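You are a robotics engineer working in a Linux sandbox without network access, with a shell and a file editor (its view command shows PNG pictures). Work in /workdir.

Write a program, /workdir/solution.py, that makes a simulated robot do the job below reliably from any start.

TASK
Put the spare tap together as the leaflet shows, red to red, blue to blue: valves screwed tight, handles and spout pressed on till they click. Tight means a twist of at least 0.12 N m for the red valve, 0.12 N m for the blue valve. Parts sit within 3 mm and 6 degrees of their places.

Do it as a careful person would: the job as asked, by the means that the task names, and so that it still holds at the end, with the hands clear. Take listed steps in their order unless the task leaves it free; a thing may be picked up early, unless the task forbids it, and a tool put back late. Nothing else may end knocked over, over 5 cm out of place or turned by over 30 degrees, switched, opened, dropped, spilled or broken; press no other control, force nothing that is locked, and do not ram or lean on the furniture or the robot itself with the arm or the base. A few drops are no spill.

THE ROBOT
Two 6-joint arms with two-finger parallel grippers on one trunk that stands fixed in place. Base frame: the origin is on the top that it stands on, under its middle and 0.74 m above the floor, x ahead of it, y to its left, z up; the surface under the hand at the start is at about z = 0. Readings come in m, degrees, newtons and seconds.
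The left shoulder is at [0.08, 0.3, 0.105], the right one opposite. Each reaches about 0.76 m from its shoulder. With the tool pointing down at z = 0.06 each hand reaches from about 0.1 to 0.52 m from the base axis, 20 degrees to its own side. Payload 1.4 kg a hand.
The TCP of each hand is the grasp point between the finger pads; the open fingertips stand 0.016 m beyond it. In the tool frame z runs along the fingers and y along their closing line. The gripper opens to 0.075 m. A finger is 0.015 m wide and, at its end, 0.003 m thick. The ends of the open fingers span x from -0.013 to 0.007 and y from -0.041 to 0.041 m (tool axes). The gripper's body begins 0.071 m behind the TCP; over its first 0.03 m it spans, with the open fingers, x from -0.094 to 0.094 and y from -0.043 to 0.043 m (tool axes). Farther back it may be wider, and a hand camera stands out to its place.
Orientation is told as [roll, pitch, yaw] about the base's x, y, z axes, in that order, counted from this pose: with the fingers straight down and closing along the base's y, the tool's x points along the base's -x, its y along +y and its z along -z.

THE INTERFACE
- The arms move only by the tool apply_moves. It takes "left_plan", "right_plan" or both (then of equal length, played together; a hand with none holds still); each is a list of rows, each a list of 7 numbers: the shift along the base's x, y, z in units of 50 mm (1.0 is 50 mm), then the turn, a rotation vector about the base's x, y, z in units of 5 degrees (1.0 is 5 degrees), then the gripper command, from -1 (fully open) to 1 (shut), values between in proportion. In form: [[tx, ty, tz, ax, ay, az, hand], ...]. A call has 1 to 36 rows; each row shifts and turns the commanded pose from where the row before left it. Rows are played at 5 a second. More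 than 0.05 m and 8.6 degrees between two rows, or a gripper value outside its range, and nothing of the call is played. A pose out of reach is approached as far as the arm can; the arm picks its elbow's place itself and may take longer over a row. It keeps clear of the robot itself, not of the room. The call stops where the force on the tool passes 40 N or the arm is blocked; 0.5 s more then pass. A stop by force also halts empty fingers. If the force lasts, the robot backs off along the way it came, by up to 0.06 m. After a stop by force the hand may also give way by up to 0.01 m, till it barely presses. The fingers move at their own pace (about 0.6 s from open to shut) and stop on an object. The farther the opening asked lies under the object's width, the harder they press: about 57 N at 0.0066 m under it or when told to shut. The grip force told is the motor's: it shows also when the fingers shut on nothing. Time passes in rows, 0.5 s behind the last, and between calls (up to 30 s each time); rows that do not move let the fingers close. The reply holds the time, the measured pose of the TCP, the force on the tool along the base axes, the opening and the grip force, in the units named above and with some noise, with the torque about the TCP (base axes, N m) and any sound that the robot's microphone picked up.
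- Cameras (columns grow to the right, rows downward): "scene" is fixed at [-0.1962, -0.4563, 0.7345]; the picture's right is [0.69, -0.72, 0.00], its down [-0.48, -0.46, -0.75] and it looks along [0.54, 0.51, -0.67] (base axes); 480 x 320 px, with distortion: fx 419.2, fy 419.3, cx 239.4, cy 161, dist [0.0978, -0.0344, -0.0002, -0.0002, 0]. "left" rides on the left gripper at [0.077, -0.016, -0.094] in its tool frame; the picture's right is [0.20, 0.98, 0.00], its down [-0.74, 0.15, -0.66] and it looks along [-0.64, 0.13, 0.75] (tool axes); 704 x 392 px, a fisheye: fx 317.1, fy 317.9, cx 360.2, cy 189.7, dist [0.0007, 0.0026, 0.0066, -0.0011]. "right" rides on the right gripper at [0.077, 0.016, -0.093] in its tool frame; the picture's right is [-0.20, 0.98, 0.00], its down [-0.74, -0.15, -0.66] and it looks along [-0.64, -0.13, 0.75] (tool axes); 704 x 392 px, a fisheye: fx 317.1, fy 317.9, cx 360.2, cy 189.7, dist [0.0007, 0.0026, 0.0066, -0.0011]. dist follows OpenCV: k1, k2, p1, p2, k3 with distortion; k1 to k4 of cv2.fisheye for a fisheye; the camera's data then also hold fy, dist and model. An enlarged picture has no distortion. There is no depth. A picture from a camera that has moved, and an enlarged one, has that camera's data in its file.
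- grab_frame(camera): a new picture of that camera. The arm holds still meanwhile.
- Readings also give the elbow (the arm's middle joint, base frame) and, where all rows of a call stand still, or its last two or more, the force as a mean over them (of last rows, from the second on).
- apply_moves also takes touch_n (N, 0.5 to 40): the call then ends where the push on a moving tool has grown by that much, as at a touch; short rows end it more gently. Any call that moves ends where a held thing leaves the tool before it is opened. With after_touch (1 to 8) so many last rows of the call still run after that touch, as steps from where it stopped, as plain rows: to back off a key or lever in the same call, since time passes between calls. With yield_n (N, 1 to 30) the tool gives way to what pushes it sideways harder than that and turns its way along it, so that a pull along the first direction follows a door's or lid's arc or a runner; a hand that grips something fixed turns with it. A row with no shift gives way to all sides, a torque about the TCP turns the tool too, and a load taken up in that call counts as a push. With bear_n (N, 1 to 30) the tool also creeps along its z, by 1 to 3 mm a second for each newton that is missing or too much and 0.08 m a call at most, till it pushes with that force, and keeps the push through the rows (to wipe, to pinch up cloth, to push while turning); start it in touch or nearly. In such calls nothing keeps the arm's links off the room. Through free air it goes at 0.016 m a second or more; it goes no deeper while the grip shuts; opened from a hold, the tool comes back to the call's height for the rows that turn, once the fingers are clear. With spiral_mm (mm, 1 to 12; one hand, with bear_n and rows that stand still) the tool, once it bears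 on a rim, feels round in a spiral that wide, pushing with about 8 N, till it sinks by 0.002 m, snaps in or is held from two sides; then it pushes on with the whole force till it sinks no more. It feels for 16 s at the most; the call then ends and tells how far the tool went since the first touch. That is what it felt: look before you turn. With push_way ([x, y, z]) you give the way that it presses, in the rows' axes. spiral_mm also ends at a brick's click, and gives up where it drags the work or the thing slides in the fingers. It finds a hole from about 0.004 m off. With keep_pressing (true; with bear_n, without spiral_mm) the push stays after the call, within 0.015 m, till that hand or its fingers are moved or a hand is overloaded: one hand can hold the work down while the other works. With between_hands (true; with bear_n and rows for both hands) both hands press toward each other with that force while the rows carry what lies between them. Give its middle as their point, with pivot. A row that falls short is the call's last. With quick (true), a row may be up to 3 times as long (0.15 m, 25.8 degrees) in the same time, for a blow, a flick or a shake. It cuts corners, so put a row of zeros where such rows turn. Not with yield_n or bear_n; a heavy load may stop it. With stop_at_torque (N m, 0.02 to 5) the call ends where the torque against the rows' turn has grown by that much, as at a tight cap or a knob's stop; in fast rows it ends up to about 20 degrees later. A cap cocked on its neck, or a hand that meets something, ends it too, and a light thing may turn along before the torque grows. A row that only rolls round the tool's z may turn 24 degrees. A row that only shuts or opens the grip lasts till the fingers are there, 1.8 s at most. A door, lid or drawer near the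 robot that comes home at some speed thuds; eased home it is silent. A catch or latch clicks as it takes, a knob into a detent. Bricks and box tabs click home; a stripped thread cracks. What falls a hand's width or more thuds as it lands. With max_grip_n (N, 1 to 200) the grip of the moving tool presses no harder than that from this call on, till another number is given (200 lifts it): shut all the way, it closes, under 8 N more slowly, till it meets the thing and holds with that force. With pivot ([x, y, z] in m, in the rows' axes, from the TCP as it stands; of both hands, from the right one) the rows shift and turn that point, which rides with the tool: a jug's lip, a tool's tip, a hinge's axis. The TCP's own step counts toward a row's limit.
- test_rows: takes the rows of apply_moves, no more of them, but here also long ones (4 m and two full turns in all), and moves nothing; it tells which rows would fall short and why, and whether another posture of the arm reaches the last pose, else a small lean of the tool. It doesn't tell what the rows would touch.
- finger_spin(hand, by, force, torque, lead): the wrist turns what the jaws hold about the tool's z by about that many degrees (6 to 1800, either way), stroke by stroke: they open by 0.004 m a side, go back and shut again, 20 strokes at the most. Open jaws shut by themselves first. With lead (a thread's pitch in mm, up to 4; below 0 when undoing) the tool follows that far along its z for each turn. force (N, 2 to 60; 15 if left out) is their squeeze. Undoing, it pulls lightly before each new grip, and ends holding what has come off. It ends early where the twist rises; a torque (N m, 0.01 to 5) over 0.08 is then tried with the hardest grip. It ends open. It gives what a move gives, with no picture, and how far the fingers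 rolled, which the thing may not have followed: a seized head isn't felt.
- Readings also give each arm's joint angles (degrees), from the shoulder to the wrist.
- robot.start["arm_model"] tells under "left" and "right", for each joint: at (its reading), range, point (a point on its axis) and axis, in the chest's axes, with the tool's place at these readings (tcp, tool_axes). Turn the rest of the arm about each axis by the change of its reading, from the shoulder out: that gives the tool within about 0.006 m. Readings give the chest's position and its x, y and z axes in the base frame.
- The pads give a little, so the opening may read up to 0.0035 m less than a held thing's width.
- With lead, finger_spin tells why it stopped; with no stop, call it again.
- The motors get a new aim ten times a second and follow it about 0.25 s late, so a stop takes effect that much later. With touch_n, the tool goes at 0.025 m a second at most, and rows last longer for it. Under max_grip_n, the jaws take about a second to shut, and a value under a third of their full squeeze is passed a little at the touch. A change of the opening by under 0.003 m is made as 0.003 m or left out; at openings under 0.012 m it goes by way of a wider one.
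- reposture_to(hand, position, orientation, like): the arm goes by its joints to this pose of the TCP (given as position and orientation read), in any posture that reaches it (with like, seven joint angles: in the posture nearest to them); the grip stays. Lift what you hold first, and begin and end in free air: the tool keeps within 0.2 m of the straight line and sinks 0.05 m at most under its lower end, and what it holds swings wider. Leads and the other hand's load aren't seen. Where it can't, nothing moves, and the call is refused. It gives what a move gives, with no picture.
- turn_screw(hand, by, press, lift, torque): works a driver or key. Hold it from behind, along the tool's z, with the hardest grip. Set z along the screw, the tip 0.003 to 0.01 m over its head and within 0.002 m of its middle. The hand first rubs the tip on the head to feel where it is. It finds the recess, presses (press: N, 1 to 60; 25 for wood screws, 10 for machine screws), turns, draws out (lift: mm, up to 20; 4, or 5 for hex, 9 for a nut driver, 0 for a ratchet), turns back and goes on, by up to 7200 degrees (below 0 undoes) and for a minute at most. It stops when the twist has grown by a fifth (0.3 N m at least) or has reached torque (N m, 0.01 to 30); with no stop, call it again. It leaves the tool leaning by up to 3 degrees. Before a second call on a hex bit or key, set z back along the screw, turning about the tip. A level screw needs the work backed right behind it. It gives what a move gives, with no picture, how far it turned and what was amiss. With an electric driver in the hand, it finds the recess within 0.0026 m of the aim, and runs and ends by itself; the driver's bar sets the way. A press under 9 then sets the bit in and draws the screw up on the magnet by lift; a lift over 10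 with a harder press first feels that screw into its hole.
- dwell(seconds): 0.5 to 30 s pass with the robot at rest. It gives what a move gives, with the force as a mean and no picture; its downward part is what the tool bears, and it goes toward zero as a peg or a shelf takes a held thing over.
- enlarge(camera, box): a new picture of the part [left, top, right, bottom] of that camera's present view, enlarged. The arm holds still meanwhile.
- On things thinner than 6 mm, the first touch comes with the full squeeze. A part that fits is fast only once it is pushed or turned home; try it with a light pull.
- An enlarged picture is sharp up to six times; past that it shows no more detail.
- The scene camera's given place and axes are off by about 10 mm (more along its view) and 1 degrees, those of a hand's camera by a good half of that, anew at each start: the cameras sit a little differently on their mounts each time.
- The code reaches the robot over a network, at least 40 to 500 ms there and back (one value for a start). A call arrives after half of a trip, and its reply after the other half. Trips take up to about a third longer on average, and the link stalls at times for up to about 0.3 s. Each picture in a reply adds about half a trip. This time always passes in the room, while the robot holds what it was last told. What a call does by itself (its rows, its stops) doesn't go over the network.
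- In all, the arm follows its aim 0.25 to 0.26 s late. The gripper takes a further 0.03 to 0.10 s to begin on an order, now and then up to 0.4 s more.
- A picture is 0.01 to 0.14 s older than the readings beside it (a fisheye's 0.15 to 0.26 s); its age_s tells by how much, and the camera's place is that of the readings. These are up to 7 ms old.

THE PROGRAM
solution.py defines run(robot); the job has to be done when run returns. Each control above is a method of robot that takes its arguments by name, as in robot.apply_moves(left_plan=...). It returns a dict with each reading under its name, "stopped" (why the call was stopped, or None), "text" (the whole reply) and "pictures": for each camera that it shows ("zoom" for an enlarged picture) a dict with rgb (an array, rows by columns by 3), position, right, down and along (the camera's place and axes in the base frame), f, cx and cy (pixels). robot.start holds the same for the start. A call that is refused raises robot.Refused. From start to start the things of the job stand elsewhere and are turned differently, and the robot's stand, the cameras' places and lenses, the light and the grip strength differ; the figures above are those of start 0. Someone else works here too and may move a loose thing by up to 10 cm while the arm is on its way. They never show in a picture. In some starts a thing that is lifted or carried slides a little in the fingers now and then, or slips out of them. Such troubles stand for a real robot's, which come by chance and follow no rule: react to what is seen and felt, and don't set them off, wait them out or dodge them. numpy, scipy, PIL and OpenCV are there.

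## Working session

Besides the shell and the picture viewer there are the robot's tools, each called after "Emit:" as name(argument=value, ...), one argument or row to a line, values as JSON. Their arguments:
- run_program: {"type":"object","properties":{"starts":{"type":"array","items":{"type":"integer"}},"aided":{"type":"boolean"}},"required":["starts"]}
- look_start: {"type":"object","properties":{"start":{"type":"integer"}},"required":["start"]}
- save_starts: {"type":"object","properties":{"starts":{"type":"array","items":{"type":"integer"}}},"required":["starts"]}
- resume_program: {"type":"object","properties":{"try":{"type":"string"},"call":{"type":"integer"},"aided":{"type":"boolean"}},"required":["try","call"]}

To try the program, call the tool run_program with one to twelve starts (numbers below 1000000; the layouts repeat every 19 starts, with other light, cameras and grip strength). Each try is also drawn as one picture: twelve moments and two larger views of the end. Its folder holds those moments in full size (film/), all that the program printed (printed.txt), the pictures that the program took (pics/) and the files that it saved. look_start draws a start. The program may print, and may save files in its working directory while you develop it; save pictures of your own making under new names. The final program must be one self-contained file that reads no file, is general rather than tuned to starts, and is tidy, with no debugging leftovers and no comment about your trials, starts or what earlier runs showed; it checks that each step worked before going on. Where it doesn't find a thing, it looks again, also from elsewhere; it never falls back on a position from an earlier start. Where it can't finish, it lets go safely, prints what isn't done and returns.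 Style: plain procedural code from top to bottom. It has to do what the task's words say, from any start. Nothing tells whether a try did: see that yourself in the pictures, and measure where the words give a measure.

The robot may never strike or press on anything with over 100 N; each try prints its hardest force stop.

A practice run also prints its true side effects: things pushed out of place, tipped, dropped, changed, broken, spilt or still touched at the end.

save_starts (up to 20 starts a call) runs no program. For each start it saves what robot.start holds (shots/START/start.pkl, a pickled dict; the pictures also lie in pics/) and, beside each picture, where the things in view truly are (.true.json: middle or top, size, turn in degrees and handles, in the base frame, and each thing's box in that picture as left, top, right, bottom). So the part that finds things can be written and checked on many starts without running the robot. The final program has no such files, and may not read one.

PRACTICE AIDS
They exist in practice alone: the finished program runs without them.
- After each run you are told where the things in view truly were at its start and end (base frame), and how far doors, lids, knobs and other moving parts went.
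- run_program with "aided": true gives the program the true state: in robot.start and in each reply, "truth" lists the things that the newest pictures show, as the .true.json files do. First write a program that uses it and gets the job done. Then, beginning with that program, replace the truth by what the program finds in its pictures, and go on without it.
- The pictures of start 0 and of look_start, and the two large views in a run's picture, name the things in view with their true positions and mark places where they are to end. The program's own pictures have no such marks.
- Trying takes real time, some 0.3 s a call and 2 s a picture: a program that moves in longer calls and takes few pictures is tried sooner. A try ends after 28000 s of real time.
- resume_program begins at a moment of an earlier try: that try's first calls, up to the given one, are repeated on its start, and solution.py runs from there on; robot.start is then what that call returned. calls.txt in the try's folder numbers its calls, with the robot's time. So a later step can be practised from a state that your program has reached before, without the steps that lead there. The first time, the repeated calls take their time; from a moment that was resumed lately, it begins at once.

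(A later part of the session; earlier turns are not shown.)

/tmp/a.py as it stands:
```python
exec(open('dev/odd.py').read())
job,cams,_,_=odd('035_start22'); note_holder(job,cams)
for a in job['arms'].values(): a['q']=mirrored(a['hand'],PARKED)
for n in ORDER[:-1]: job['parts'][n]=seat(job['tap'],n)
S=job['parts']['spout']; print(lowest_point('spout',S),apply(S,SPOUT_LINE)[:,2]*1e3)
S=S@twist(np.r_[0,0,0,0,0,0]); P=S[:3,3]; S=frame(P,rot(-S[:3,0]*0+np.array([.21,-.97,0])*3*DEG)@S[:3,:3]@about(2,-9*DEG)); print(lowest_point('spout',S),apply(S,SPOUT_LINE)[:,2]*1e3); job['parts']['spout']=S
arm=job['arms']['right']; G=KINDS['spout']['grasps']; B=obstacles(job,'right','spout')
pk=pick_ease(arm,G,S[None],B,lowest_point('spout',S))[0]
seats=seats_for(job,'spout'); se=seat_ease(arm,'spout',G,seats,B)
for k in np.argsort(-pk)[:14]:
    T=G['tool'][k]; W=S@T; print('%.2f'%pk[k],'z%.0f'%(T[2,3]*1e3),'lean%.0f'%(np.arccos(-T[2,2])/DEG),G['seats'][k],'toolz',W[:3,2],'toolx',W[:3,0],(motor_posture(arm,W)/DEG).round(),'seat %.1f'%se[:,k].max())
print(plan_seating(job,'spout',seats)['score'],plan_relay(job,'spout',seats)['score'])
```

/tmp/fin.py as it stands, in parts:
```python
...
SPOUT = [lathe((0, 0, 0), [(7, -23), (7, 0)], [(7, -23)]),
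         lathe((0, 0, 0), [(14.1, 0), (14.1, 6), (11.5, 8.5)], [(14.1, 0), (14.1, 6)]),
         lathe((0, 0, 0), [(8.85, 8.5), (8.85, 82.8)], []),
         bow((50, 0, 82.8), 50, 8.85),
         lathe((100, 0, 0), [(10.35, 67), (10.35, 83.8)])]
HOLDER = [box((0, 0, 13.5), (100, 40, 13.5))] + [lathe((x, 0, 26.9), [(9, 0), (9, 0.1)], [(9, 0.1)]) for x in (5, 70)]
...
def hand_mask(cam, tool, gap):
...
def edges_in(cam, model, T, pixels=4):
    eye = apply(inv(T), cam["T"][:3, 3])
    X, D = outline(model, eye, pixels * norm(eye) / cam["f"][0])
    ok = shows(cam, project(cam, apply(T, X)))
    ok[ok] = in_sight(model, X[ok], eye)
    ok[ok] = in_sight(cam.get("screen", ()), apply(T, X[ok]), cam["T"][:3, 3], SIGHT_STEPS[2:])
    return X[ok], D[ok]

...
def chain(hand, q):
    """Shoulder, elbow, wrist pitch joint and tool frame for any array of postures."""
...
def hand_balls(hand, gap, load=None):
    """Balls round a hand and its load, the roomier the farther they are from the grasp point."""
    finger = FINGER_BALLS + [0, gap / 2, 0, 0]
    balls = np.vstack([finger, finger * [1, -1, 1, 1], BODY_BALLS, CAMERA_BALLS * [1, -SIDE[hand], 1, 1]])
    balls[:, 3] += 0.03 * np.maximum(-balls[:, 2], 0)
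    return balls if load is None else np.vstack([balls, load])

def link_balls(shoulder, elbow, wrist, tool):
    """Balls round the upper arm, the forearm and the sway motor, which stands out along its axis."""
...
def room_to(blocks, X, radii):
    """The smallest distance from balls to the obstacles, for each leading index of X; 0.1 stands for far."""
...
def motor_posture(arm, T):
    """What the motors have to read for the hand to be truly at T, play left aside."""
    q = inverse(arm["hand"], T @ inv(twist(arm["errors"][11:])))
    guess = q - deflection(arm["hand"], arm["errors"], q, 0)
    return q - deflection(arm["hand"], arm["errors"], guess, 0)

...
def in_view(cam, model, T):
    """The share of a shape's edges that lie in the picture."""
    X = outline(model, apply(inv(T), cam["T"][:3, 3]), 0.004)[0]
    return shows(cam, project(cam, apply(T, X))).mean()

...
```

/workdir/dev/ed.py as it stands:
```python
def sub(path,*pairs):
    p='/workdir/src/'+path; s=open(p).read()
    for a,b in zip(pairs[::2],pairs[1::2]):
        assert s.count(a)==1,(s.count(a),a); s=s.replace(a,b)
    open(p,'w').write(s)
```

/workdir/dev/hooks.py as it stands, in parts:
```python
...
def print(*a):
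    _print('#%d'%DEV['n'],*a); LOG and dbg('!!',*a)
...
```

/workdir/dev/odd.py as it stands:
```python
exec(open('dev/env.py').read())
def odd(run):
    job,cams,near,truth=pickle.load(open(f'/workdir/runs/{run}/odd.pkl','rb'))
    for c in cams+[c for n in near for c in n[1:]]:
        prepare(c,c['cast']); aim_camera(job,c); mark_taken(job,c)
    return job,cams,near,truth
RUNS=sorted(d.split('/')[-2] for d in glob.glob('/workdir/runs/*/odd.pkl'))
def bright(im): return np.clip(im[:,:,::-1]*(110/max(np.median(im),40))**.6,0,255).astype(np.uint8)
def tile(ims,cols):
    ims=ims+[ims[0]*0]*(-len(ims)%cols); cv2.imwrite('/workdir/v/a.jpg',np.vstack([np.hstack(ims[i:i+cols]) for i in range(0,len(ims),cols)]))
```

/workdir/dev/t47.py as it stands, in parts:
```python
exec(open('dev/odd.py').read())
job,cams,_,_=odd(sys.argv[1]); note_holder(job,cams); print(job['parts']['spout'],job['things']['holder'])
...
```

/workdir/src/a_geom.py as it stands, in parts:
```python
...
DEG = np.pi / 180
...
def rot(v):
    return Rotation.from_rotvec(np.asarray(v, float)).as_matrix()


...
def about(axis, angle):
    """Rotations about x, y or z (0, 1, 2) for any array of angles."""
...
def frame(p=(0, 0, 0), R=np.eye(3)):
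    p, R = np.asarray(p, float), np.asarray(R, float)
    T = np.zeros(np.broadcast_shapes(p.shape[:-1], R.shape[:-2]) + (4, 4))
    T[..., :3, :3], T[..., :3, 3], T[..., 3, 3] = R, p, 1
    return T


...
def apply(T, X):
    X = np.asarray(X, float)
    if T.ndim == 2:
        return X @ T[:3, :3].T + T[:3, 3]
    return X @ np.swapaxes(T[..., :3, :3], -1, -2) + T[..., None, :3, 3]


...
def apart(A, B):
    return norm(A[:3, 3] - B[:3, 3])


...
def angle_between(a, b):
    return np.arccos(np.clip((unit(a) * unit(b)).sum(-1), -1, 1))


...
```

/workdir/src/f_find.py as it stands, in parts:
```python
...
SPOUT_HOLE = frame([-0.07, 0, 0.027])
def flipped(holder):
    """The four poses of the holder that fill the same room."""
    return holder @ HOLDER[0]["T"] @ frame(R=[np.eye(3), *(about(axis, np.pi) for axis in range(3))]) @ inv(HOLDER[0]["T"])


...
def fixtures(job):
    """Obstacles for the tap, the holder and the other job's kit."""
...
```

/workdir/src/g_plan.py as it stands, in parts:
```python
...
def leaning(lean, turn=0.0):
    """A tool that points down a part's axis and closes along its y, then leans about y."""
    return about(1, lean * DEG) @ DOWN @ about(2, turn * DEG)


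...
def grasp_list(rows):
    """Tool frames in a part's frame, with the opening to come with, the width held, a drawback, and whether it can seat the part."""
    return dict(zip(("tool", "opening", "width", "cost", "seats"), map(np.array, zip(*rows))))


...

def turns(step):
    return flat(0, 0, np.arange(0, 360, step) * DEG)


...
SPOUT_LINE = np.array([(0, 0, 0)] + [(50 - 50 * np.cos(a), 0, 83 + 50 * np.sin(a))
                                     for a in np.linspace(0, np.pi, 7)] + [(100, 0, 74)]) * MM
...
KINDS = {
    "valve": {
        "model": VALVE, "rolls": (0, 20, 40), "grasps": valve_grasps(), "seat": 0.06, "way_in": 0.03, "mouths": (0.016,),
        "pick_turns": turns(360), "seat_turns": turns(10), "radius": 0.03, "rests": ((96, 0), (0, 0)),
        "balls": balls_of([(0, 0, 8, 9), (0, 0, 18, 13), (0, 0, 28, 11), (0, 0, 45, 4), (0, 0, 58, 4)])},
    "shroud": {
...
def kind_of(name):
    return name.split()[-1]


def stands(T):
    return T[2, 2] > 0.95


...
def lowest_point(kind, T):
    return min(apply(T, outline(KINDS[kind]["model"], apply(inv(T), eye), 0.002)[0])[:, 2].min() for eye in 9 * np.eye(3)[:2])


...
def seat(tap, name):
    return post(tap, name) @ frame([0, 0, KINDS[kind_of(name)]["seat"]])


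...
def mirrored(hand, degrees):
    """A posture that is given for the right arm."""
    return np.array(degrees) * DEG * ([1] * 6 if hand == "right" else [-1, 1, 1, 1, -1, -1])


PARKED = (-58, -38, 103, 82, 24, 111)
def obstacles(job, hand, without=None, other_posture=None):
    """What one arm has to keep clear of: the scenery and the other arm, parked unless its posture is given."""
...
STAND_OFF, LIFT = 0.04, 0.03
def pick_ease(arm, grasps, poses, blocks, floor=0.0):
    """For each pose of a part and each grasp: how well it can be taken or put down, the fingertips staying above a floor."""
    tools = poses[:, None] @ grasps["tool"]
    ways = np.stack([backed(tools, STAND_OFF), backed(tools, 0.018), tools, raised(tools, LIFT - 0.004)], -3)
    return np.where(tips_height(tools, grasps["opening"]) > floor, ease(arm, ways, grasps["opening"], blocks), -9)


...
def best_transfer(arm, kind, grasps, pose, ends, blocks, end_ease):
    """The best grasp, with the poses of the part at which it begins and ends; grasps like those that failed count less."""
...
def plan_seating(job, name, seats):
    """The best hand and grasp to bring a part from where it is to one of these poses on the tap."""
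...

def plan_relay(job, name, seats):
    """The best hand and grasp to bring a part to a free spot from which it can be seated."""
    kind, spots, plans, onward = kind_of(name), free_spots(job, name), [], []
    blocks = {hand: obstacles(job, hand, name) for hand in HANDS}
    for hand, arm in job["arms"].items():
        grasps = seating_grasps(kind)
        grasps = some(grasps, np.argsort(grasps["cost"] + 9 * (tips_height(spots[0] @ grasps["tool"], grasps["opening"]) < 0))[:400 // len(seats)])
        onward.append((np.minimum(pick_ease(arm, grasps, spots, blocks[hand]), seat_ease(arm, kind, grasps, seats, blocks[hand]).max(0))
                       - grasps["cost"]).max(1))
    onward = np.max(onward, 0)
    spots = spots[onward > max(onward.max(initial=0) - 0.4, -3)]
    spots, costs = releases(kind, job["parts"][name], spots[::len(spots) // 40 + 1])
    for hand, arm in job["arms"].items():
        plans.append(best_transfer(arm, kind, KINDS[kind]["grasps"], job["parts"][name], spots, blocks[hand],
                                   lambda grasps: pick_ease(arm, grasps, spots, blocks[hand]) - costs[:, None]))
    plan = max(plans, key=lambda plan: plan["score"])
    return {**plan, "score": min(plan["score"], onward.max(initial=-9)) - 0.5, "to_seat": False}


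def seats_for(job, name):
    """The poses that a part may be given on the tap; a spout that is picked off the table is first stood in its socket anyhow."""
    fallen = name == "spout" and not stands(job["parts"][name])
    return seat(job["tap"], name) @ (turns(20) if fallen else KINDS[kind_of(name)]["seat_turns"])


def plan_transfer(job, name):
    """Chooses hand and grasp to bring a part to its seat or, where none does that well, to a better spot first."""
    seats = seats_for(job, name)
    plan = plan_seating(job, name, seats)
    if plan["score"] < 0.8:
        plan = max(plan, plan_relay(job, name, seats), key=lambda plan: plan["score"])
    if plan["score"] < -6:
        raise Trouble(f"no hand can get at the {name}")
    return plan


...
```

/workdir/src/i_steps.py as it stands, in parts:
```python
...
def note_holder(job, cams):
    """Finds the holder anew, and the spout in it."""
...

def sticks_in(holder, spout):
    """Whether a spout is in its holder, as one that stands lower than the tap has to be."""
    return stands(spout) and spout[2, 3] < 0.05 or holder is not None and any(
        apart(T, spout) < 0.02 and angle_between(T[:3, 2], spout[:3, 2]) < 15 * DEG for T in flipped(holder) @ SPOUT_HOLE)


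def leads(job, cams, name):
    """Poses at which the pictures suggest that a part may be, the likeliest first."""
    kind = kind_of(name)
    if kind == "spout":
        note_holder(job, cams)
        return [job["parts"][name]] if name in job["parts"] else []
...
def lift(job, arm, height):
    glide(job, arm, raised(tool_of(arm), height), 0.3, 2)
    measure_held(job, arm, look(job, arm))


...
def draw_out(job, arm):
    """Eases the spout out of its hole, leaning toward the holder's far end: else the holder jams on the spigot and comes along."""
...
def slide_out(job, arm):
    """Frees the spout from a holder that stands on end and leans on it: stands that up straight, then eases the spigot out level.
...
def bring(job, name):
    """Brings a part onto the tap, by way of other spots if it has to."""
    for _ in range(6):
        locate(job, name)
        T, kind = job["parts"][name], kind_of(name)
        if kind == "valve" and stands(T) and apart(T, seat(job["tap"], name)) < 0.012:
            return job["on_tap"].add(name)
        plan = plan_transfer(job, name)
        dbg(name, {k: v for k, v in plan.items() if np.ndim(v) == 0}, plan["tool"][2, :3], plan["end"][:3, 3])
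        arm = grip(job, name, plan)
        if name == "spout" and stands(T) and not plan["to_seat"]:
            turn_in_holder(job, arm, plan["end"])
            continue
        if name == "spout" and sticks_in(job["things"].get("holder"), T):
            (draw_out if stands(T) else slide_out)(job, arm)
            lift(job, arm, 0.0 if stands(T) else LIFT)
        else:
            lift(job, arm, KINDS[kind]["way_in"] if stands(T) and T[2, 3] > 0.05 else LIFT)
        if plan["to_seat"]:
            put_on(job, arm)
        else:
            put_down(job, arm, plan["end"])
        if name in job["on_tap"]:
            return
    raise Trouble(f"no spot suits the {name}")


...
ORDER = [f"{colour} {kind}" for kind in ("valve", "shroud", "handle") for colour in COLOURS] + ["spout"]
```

```bash
cd /workdir; cat >> /tmp/a.py <<'EOF'
print()
H=job['things'].pop('holder'); B2=obstacles(job,'right','spout'); job['things']['holder']=H
pk2=pick_ease(arm,G,S[None],B2,lowest_point('spout',S))[0]
hb=[fixtures(job)[1]]
for k in np.argsort(-pk2)[:40]:
    if pk2[k]<-8: break
    T=G['tool'][k]; W=S@T; q=motor_posture(arm,W); balls=hand_balls('right',.04); L,r=link_balls(*chain('right',q))
    d=[room_to(hb,apply(W,b[None,:3]),b[3]) for b in balls]
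    print('%.2f %.2f'%(pk2[k],pk[k]),'z%.0f'%(T[2,3]*1e3),'lean%.0f'%(np.arccos(-T[2,2])/DEG),int(G['seats'][k]),'toolz',W[:3,2],'x',W[:3,0],(q/DEG).round(),'hand %.0f'%(min(d)*1e3),(balls[np.argmin(d)]*1e3).round(),'links %.0f'%(room_to(hb,L,r)*1e3),'seat %.1f'%se[:,k].max())
EOF
python3 /tmp/a.py | tail -n +18 | cut -c1-190
```

```text
2.00 -9.00 z71 lean120 0 toolz [ 0.42 -0.34 -0.84] x [-0.86 -0.44 -0.25] [ -5. -15. 146.  22. -18. -33.] hand -9 [  45.   10. -108.   12.] links 8 seat -9.0
2.00 -9.00 z78 lean90 0 toolz [-0.2  -0.02 -0.98] x [-0.96 -0.21  0.2 ] [-15.  21. 106.  65.  -4. -27.] hand -44 [  85.   17. -100.   24.] links 55 seat -9.0
2.00 -9.00 z78 lean90 0 toolz [-0.14 -0.27 -0.95] x [-0.96 -0.21  0.2 ] [ -8.  16. 112.  58. -17. -21.] hand -26 [  85.   17. -100.   24.] links 57 seat -9.0
2.00 0.72 z78 lean90 0 toolz [-0.07 -0.51 -0.86] x [-0.96 -0.21  0.2 ] [ -0.  15. 119.  53. -30. -14.] hand 0 [  85.   17. -100.   24.] links 59 seat -9.0
2.00 -9.00 z64 lean120 0 toolz [ 0.36 -0.13 -0.92] x [-0.9  -0.32 -0.3 ] [-16. -12. 139.  32.  -2. -34.] hand -42 [ -44.    0. -168.   45.] links 3 seat -9.0
2.00 -9.00 z65 lean120 0 toolz [ 0.3   0.08 -0.95] x [-0.93 -0.19 -0.31] [-26.  -5. 132.  40.  12. -36.] hand -39 [ -44.    0. -168.   45.] links 6 seat -9.0
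2.00 0.73 z70 lean90 0 toolz [-0.07 -0.51 -0.86] x [-0.96 -0.21  0.2 ] [ -0.  13. 120.  53. -30. -14.] hand 0 [  85.   17. -100.   24.] links 55 seat -9.0
2.00 -9.00 z63 lean120 0 toolz [ 0.42 -0.34 -0.84] x [-0.86 -0.44 -0.25] [ -6. -17. 147.  23. -17. -33.] hand -7 [  45.   10. -108.   12.] links 8 seat -9.0
2.00 -9.00 z67 lean105 0 toolz [ 0.18 -0.44 -0.88] x [-0.94 -0.33 -0.03] [ -2.  -2. 134.  37. -25. -24.] hand -5 [  85.   17. -100.   24.] links 32 seat -9.0
2.00 -9.00 z67 lean105 0 toolz [ 0.11 -0.21 -0.97] x [-0.96 -0.27 -0.05] [-11.   1. 127.  44. -11. -28.] hand -23 [  45.   10. -108.   12.] links 33 seat -9.0
2.00 -9.00 z67 lean105 0 toolz [ 0.01  0.28 -0.96] x [-0.99 -0.14 -0.05] [-28.  15. 111.  62.  15. -37.] hand -32 [  45.   10. -108.   12.] links 41 seat -9.0
2.00 -9.00 z67 lean105 0 toolz [ 0.05  0.03 -1.  ] x [-0.98 -0.21 -0.06] [-20.   7. 120.  52.   3. -32.] hand -32 [  45.   10. -108.   12.] links 39 seat -9.0
2.00 -9.00 z63 lean120 0 toolz [ 0.24  0.51 -0.83] x [-0.97  0.05 -0.24] [-40.  15. 115.  60.  33. -43.] hand -18 [  25.    6. -112.   12.] links 28 seat -9.0
2.00 -9.00 z49 lean120 0 toolz [ 0.26  0.3  -0.92] x [-0.95 -0.07 -0.3 ] [-36.   2. 125.  51.  24. -41.] hand -45 [ -44.    0. -168.   45.] links 5 seat -9.0
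2.00 -9.00 z70 lean90 0 toolz [-0.2  -0.02 -0.98] x [-0.96 -0.21  0.2 ] [-16.  19. 107.  65.  -4. -28.] hand -36 [  85.   17. -100.   24.] links 55 seat -9.0
2.00 -9.00 z64 lean120 0 toolz [ 0.26  0.3  -0.92] x [-0.95 -0.07 -0.3 ] [-33.   4. 123.  50.  24. -39.] hand -42 [ -44.    0. -168.   45.] links 6 seat -9.0
2.00 -9.00 z52 lean105 0 toolz [ 0.11 -0.21 -0.97] x [-0.96 -0.27 -0.05] [-13.  -2. 130.  45. -10. -29.] hand -25 [  25.    6. -112.   12.] links 25 seat -9.0
2.00 -9.00 z52 lean105 0 toolz [ 0.18 -0.44 -0.88] x [-0.94 -0.33 -0.03] [ -3.  -6. 137.  38. -25. -25.] hand 2 [  45.   10. -108.   12.] links 27 seat -9.0
2.00 -9.00 z52 lean105 0 toolz [ 0.05  0.03 -1.  ] x [-0.98 -0.21 -0.06] [-22.   4. 122.  53.   3. -34.] hand -30 [  25.    6. -112.   12.] links 28 seat -9.0
2.00 -9.00 z70 lean90 0 toolz [-0.14 -0.27 -0.95] x [-0.96 -0.21  0.2 ] [ -8.  15. 114.  58. -17. -21.] hand -26 [  85.   17. -100.   24.] links 54 seat -9.0
2.00 -9.00 z50 lean120 0 toolz [ 0.3   0.08 -0.95] x [-0.93 -0.19 -0.31] [-28.  -8. 133.  41.  12. -38.] hand -42 [ -44.    0. -168.   45.] links -6 seat -9.0
2.00 -9.00 z49 lean120 0 toolz [ 0.36 -0.13 -0.92] x [-0.9  -0.32 -0.3 ] [-18. -16. 141.  33.  -1. -36.] hand -44 [ -44.    0. -168.   45.] links -1 seat -9.0
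2.00 1.09 z55 lean90 0 toolz [-0.07 -0.51 -0.86] x [-0.96 -0.21  0.2 ] [ -1.  10. 124.  52. -30. -15.] hand 2 [  85.   17. -100.   24.] links 50 seat -9.0
2.00 -9.00 z55 lean90 0 toolz [-0.14 -0.27 -0.95] x [-0.96 -0.21  0.2 ] [ -9.  12. 117.  58. -17. -22.] hand -20 [  85.   17. -100.   24.] links 48 seat -9.0
2.00 -9.00 z52 lean105 0 toolz [ 0.01  0.28 -0.96] x [-0.99 -0.14 -0.05] [-29.  13. 113.  62.  15. -39.] hand -30 [  25.    6. -112.   12.] links 30 seat -9.0
2.00 1.24 z35 lean90 0 toolz [-0.07 -0.51 -0.86] x [-0.96 -0.21  0.2 ] [ -2.   5. 128.  52. -30. -16.] hand 8 [  25.    6. -112.   12.] links 42 seat -9.0
2.00 -9.00 z29 lean120 0 toolz [ 0.36 -0.13 -0.92] x [-0.9  -0.32 -0.3 ] [-21. -21. 143.  36.  -0. -38.] hand -47 [ -44.    0. -132.   37.] links -12 seat -9.0
2.00 -9.00 z30 lean120 0 toolz [ 0.3   0.08 -0.95] x [-0.93 -0.19 -0.31] [-31. -11. 135.  44.  13. -41.] hand -54 [ -44.    0. -132.   37.] links -18 seat -9.0
2.00 -9.00 z55 lean90 0 toolz [-0.2  -0.02 -0.98] x [-0.96 -0.21  0.2 ] [-17.  17. 111.  65.  -4. -29.] hand -30 [  64.   13. -104.   12.] links 52 seat -9.0
2.00 -9.00 z29 lean120 0 toolz [ 0.26  0.3  -0.92] x [-0.95 -0.07 -0.3 ] [-39.  -1. 127.  54.  24. -45.] hand -47 [ -44.    0. -132.   37.] links 3 seat -9.0
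2.00 1.94 z58 lean75 0 toolz [-0.32 -0.55 -0.78] x [-0.91 -0.07  0.42] [ -1.  25. 110.  68. -33.  -6.] hand 9 [  85.   17. -100.   24.] links 56 seat 2.0
2.00 -9.00 z48 lean120 0 toolz [ 0.24  0.51 -0.83] x [-0.97  0.05 -0.24] [-42.  13. 116.  62.  33. -46.] hand -16 [ -7.  30. -77.  17.] links 32 seat -9.0
2.00 -9.00 z72 lean120 0 toolz [ 0.36 -0.13 -0.92] x [-0.9  -0.32 -0.3 ] [-16. -11. 138.  31.  -2. -33.] hand -36 [ -44.    0. -168.   45.] links 5 seat -9.0
2.00 -9.00 z73 lean120 0 toolz [ 0.3   0.08 -0.95] x [-0.93 -0.19 -0.31] [-25.  -3. 131.  39.  12. -35.] hand -34 [ -44.    0. -168.   45.] links 8 seat -9.0
2.00 -9.00 z71 lean120 0 toolz [ 0.24  0.51 -0.83] x [-0.97  0.05 -0.24] [-38.  16. 114.  59.  34. -42.] hand -20 [  45.   10. -108.   12.] links 27 seat -9.0
2.00 -9.00 z75 lean105 0 toolz [ 0.18 -0.44 -0.88] x [-0.94 -0.33 -0.03] [ -2.  -0. 133.  37. -26. -23.] hand -10 [  85.   17. -100.   24.] links 35 seat -9.0
2.00 -9.00 z75 lean105 0 toolz [ 0.11 -0.21 -0.97] x [-0.96 -0.27 -0.05] [-11.   2. 126.  44. -11. -27.] hand -23 [  45.   10. -108.   12.] links 36 seat -9.0
2.00 -9.00 z72 lean120 0 toolz [ 0.26  0.3  -0.92] x [-0.95 -0.07 -0.3 ] [-32.   5. 122.  49.  24. -38.] hand -37 [ -44.    0. -168.   45.] links 9 seat -9.0
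2.00 -9.00 z75 lean105 0 toolz [ 0.05  0.03 -1.  ] x [-0.98 -0.21 -0.06] [-19.   8. 118.  52.   3. -31.] hand -27 [  64.   13. -104.   12.] links 45 seat -9.0
2.00 -9.00 z35 lean90 0 toolz [-0.14 -0.27 -0.95] x [-0.96 -0.21  0.2 ] [-11.   8. 122.  57. -17. -24.] hand -19 [  25.    6. -112.   12.] links 44 seat -9.0
```

```bash
cd /workdir; cat > /tmp/e5.py <<'EOF'
exec(open('dev/ed.py').read())
sub('g_plan.py',
'''def turns(step):''','''def bow_grasps():
    """On the top of the bow of a spout that lies, with the camera over the outlet, from where it sees the collar."""
    return grasp_list((frame([0.05, 0, 0.0828], about(1, along * DEG)) @ frame([-0.05, 0, 0], about(2, side * turn * DEG) @ leaning(lean))
                       @ frame([0, 0, -0.0105 - abs(turn - 90) * 1e-4]), 0.04, 0.018, abs(turn - 90) / 60 + abs(lean - 85) / 60, False)
                      for along, lean, turn, side in product((60, 75, 90, 105), (70, 80, 90, 100), (70, 80, 90, 100, 110), (-1, 1)))


def turns(step):''',
'''def plan_relay(job, name, seats):
    """The best hand and grasp to bring''','''def plan_relay(job, name, seats, choice):
    """The best hand and choice of grasp to bring''',
'''best_transfer(arm, kind, KINDS[kind]["grasps"], job["parts"][name], spots''','''best_transfer(arm, kind, choice, job["parts"][name], spots''',
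'''    plan = plan_seating(job, name, seats)
    if plan["score"] < 0.8:
        plan = max(plan, plan_relay(job, name, seats), key=lambda plan: plan["score"])
''','''    plan = plan_relay(job, name, seats, bow_grasps()) if props_holder(job, name) else plan_seating(job, name, seats)
    if plan["score"] < 0.8 and plan["to_seat"]:
        plan = max(plan, plan_relay(job, name, seats, KINDS[kind_of(name)]["grasps"]), key=lambda plan: plan["score"])
''',
'''def seats_for(job, name):''','''def sticks_in(holder, spout):
    """Whether a spout is in its holder, as one that stands lower than the tap has to be."""
    return stands(spout) and spout[2, 3] < 0.05 or holder is not None and any(
        apart(T, spout) < 0.02 and angle_between(T[:3, 2], spout[:3, 2]) < 15 * DEG for T in flipped(holder) @ SPOUT_HOLE)


def props_holder(job, name):
    return name == "spout" and not stands(job["parts"][name]) and sticks_in(job["things"].get("holder"), job["parts"][name])


def seats_for(job, name):''')
sub('i_steps.py','''def sticks_in(holder, spout):
    """Whether a spout is in its holder, as one that stands lower than the tap has to be."""
    return stands(spout) and spout[2, 3] < 0.05 or holder is not None and any(
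        apart(T, spout) < 0.02 and angle_between(T[:3, 2], spout[:3, 2]) < 15 * DEG for T in flipped(holder) @ SPOUT_HOLE)


''','',
'''        if name == "spout" and sticks_in(job["things"].get("holder"), T):
            (draw_out if stands(T) else slide_out)(job, arm)
            lift(job, arm, 0.0 if stands(T) else LIFT)
''','''        if props_holder(job, name):
            slide_out(job, arm)
        if name == "spout" and stands(T) and T[2, 3] < 0.05:
            draw_out(job, arm)
            lift(job, arm, 0.0)
''')
EOF
python3 /tmp/e5.py; cat > /tmp/a.py <<'EOF'
exec(open('dev/odd.py').read())
job,cams,_,_=odd('035_start22'); note_holder(job,cams)
for a in job['arms'].values(): a['q']=mirrored(a['hand'],PARKED)
for n in ORDER[:-1]: job['parts'][n]=seat(job['tap'],n)
S=job['parts']['spout']
P=S[:3,3]; S=frame(P,rot(np.array([.21,-.97,0])*3*DEG)@S[:3,:3]@about(2,-14*DEG)); print(apply(S,SPOUT_LINE)[:,2]*1e3); job['parts']['spout']=S
arm=job['arms']['right']; G=bow_grasps(); B=obstacles(job,'right','spout')
pk=pick_ease(arm,G,S[None],B,lowest_point('spout',S))[0]; c=[c for c in cams if c['hand']=='right'][0]
def cam_at(W,gap):
    v={**c,'T':W@arm['mount']}; v['hidden']=v['blind']|hand_mask(v,W,gap); return v
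for k in np.argsort(G['cost']-pk)[:14]:
    T=G['tool'][k]; W=S@T; v=cam_at(W,.018); X=apply(job['things']['holder'],edges_in(v,HOLDER,job['things']['holder'])[0])
    print('%.2f %.2f'%(pk[k],G['cost'][k]),T[:3,3]*1e3,'toolz',W[:3,2],'x',W[:3,0],(motor_posture(arm,W)/DEG).round(),len(X),X[:,2].max(initial=0).round(3),round(in_view(v,SPOUT,S),2))
for it in range(3):
    p=plan_transfer(job,'spout'); print({k:v for k,v in p.items() if np.ndim(v)==0},p['tool'][:3,3],p['end'][:3]); job['parts']['spout']=p['end']
EOF
python3 /tmp/a.py
```

```text
[33.94 17.19 11.71  6.83  3.85  3.58  6.09 10.7  12.51]
2.00 0.08 [ 26.58  10.34 127.01] toolz [-0.23 -0.27 -0.94] x [ 0.25  0.91 -0.32] [-10.  17. 109.  64. -18.  98.] 68 0.131 0.57
2.00 0.08 [ 25.   10.5 126.1] toolz [-0.18 -0.11 -0.98] x [ 0.28  0.95 -0.16] [-16.  16. 111.  62.  -9.  92.] 66 0.124 0.51
2.00 0.25 [ 27.71  11.15 125.4 ] toolz [-0.07 -0.32 -0.94] x [ 0.28  0.9  -0.33] [-10.   8. 120.  53. -19.  97.] 53 0.043 0.47
2.00 0.25 [ 28.11   9.87 127.9 ] toolz [-0.27 -0.42 -0.86] x [ 0.2   0.85 -0.48] [ -5.  20. 107.  68. -26. 104.] 74 0.072 0.66
2.00 0.25 [ 39.5   11.15 129.71] toolz [-0.01 -0.29 -0.96] x [ 0.03  0.96 -0.29] [ -9.   8. 120.  50. -16.  83.] 87 0.115 0.61
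2.00 0.25 [ 37.58  11.33 129.17] toolz [-0.01 -0.11 -0.99] x [ 0.03  0.99 -0.11] [-15.  10. 119.  50.  -6.  77.] 100 0.111 0.53
2.00 0.25 [ 23.42  10.34 125.19] toolz [-0.13  0.06 -0.99] x [0.31 0.95 0.01] [-22.  16. 112.  60.   1.  86.] 67 0.121 0.45
2.00 0.25 [ 35.3   10.34 130.62] toolz [-0.17  0.07 -0.98] x [0.06 1.   0.06] [-19.  21. 107.  63.   1.  74.] 137 0.138 0.59
2.00 0.25 [ 52.    11.15 130.83] toolz [ 0.03 -0.24 -0.97] x [-0.22  0.95 -0.24] [ -8.   9. 120.  48. -13.  69.] 130 0.12 0.72
2.00 0.25 [ 50.    11.33 130.8 ] toolz [-0.01 -0.07 -1.  ] x [-0.23  0.97 -0.06] [-13.  12. 117.  51.  -4.  64.] 138 0.116 0.65
2.00 0.25 [ 62.42  11.33 129.17] toolz [-0.03 -0.03 -1.  ] x [-0.47  0.88 -0.01] [-12.  14. 115.  53.  -2.  51.] 160 0.115 0.77
2.00 0.42 [ 35.64  11.15 128.68] toolz [-0.    0.06 -1.  ] x [0.03 1.   0.06] [-20.  12. 117.  52.   3.  71.] 124 0.112 0.47
2.00 0.42 [ 41.34  10.64 130.3 ] toolz [-0.02 -0.45 -0.89] x [ 0.02  0.89 -0.45] [ -2.   9. 121.  51. -27.  89.] 79 0.119 0.75
2.00 0.42 [ 48.    11.15 130.83] toolz [-0.05  0.1  -0.99] x [-0.22  0.97  0.11] [-18.  17. 113.  55.   5.  59.] 141 0.116 0.62Traceback (most recent call last):
  File "/tmp/a.py", line 15, in <module>
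    p=plan_transfer(job,'spout'); print({k:v for k,v in p.items() if np.ndim(v)==0},p['tool'][:3,3],p['end'][:3]); job['parts']['spout']=p['end']
  File "/workdir/src/g_plan.py", line 352, in plan_transfer
    raise Trouble(f"no hand can get at the {name}")
Trouble: no hand can get at the spout
```

```bash
cd /workdir && wc -l src/*.py && cat dev/final.sh && cat dev/build.sh
```

```text
   151 src/a_geom.py
   113 src/b_models.py
    28 src/b_parts.py
   203 src/c_vision.py
   217 src/d_arm.py
   134 src/e_calib.py
   234 src/f_find.py
   405 src/g_plan.py
   212 src/h_act.py
   734 src/i_steps.py
    22 src/j_run.py
  2453 total
#!/bin/bash
# the final solution.py: src without the development lines
cd /workdir; cat src/*.py | grep -v -E '^\s*(show|mark|dbg)\(' | cat -s > /tmp/fin.py
python3 - <<'P'
import re
s=open('/tmp/fin.py').read()
s=re.sub(r'\n+(?=def |class |# -{20})','\n\n\n',s)
s=re.sub(r'(?m)^(# -{20}.*)\n+',r'\1\n\n',s)
s=re.sub(r'(?m)^(def .*\n(?:(?:    .*)?\n)*?    .*\n)\n(?=[A-Z#])',r'\1\n\n',s)
open('/workdir/solution.py','w').write(s)
P
python3 -c "import solution"; python3 -m pyflakes solution.py 2>/dev/null; wc solution.py
#!/bin/bash
# build.sh exp.py [state.pkl]
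cd /workdir; cat src/*.py $1 dev/hooks.py > solution.py
if [ -n "$2" ]; then python3 -c "
import base64,zlib,sys
print('BLOB=',repr(base64.b64encode(zlib.compress(open('$2','rb').read())).decode()))" >> solution.py; fi
python3 -c "import solution"
```

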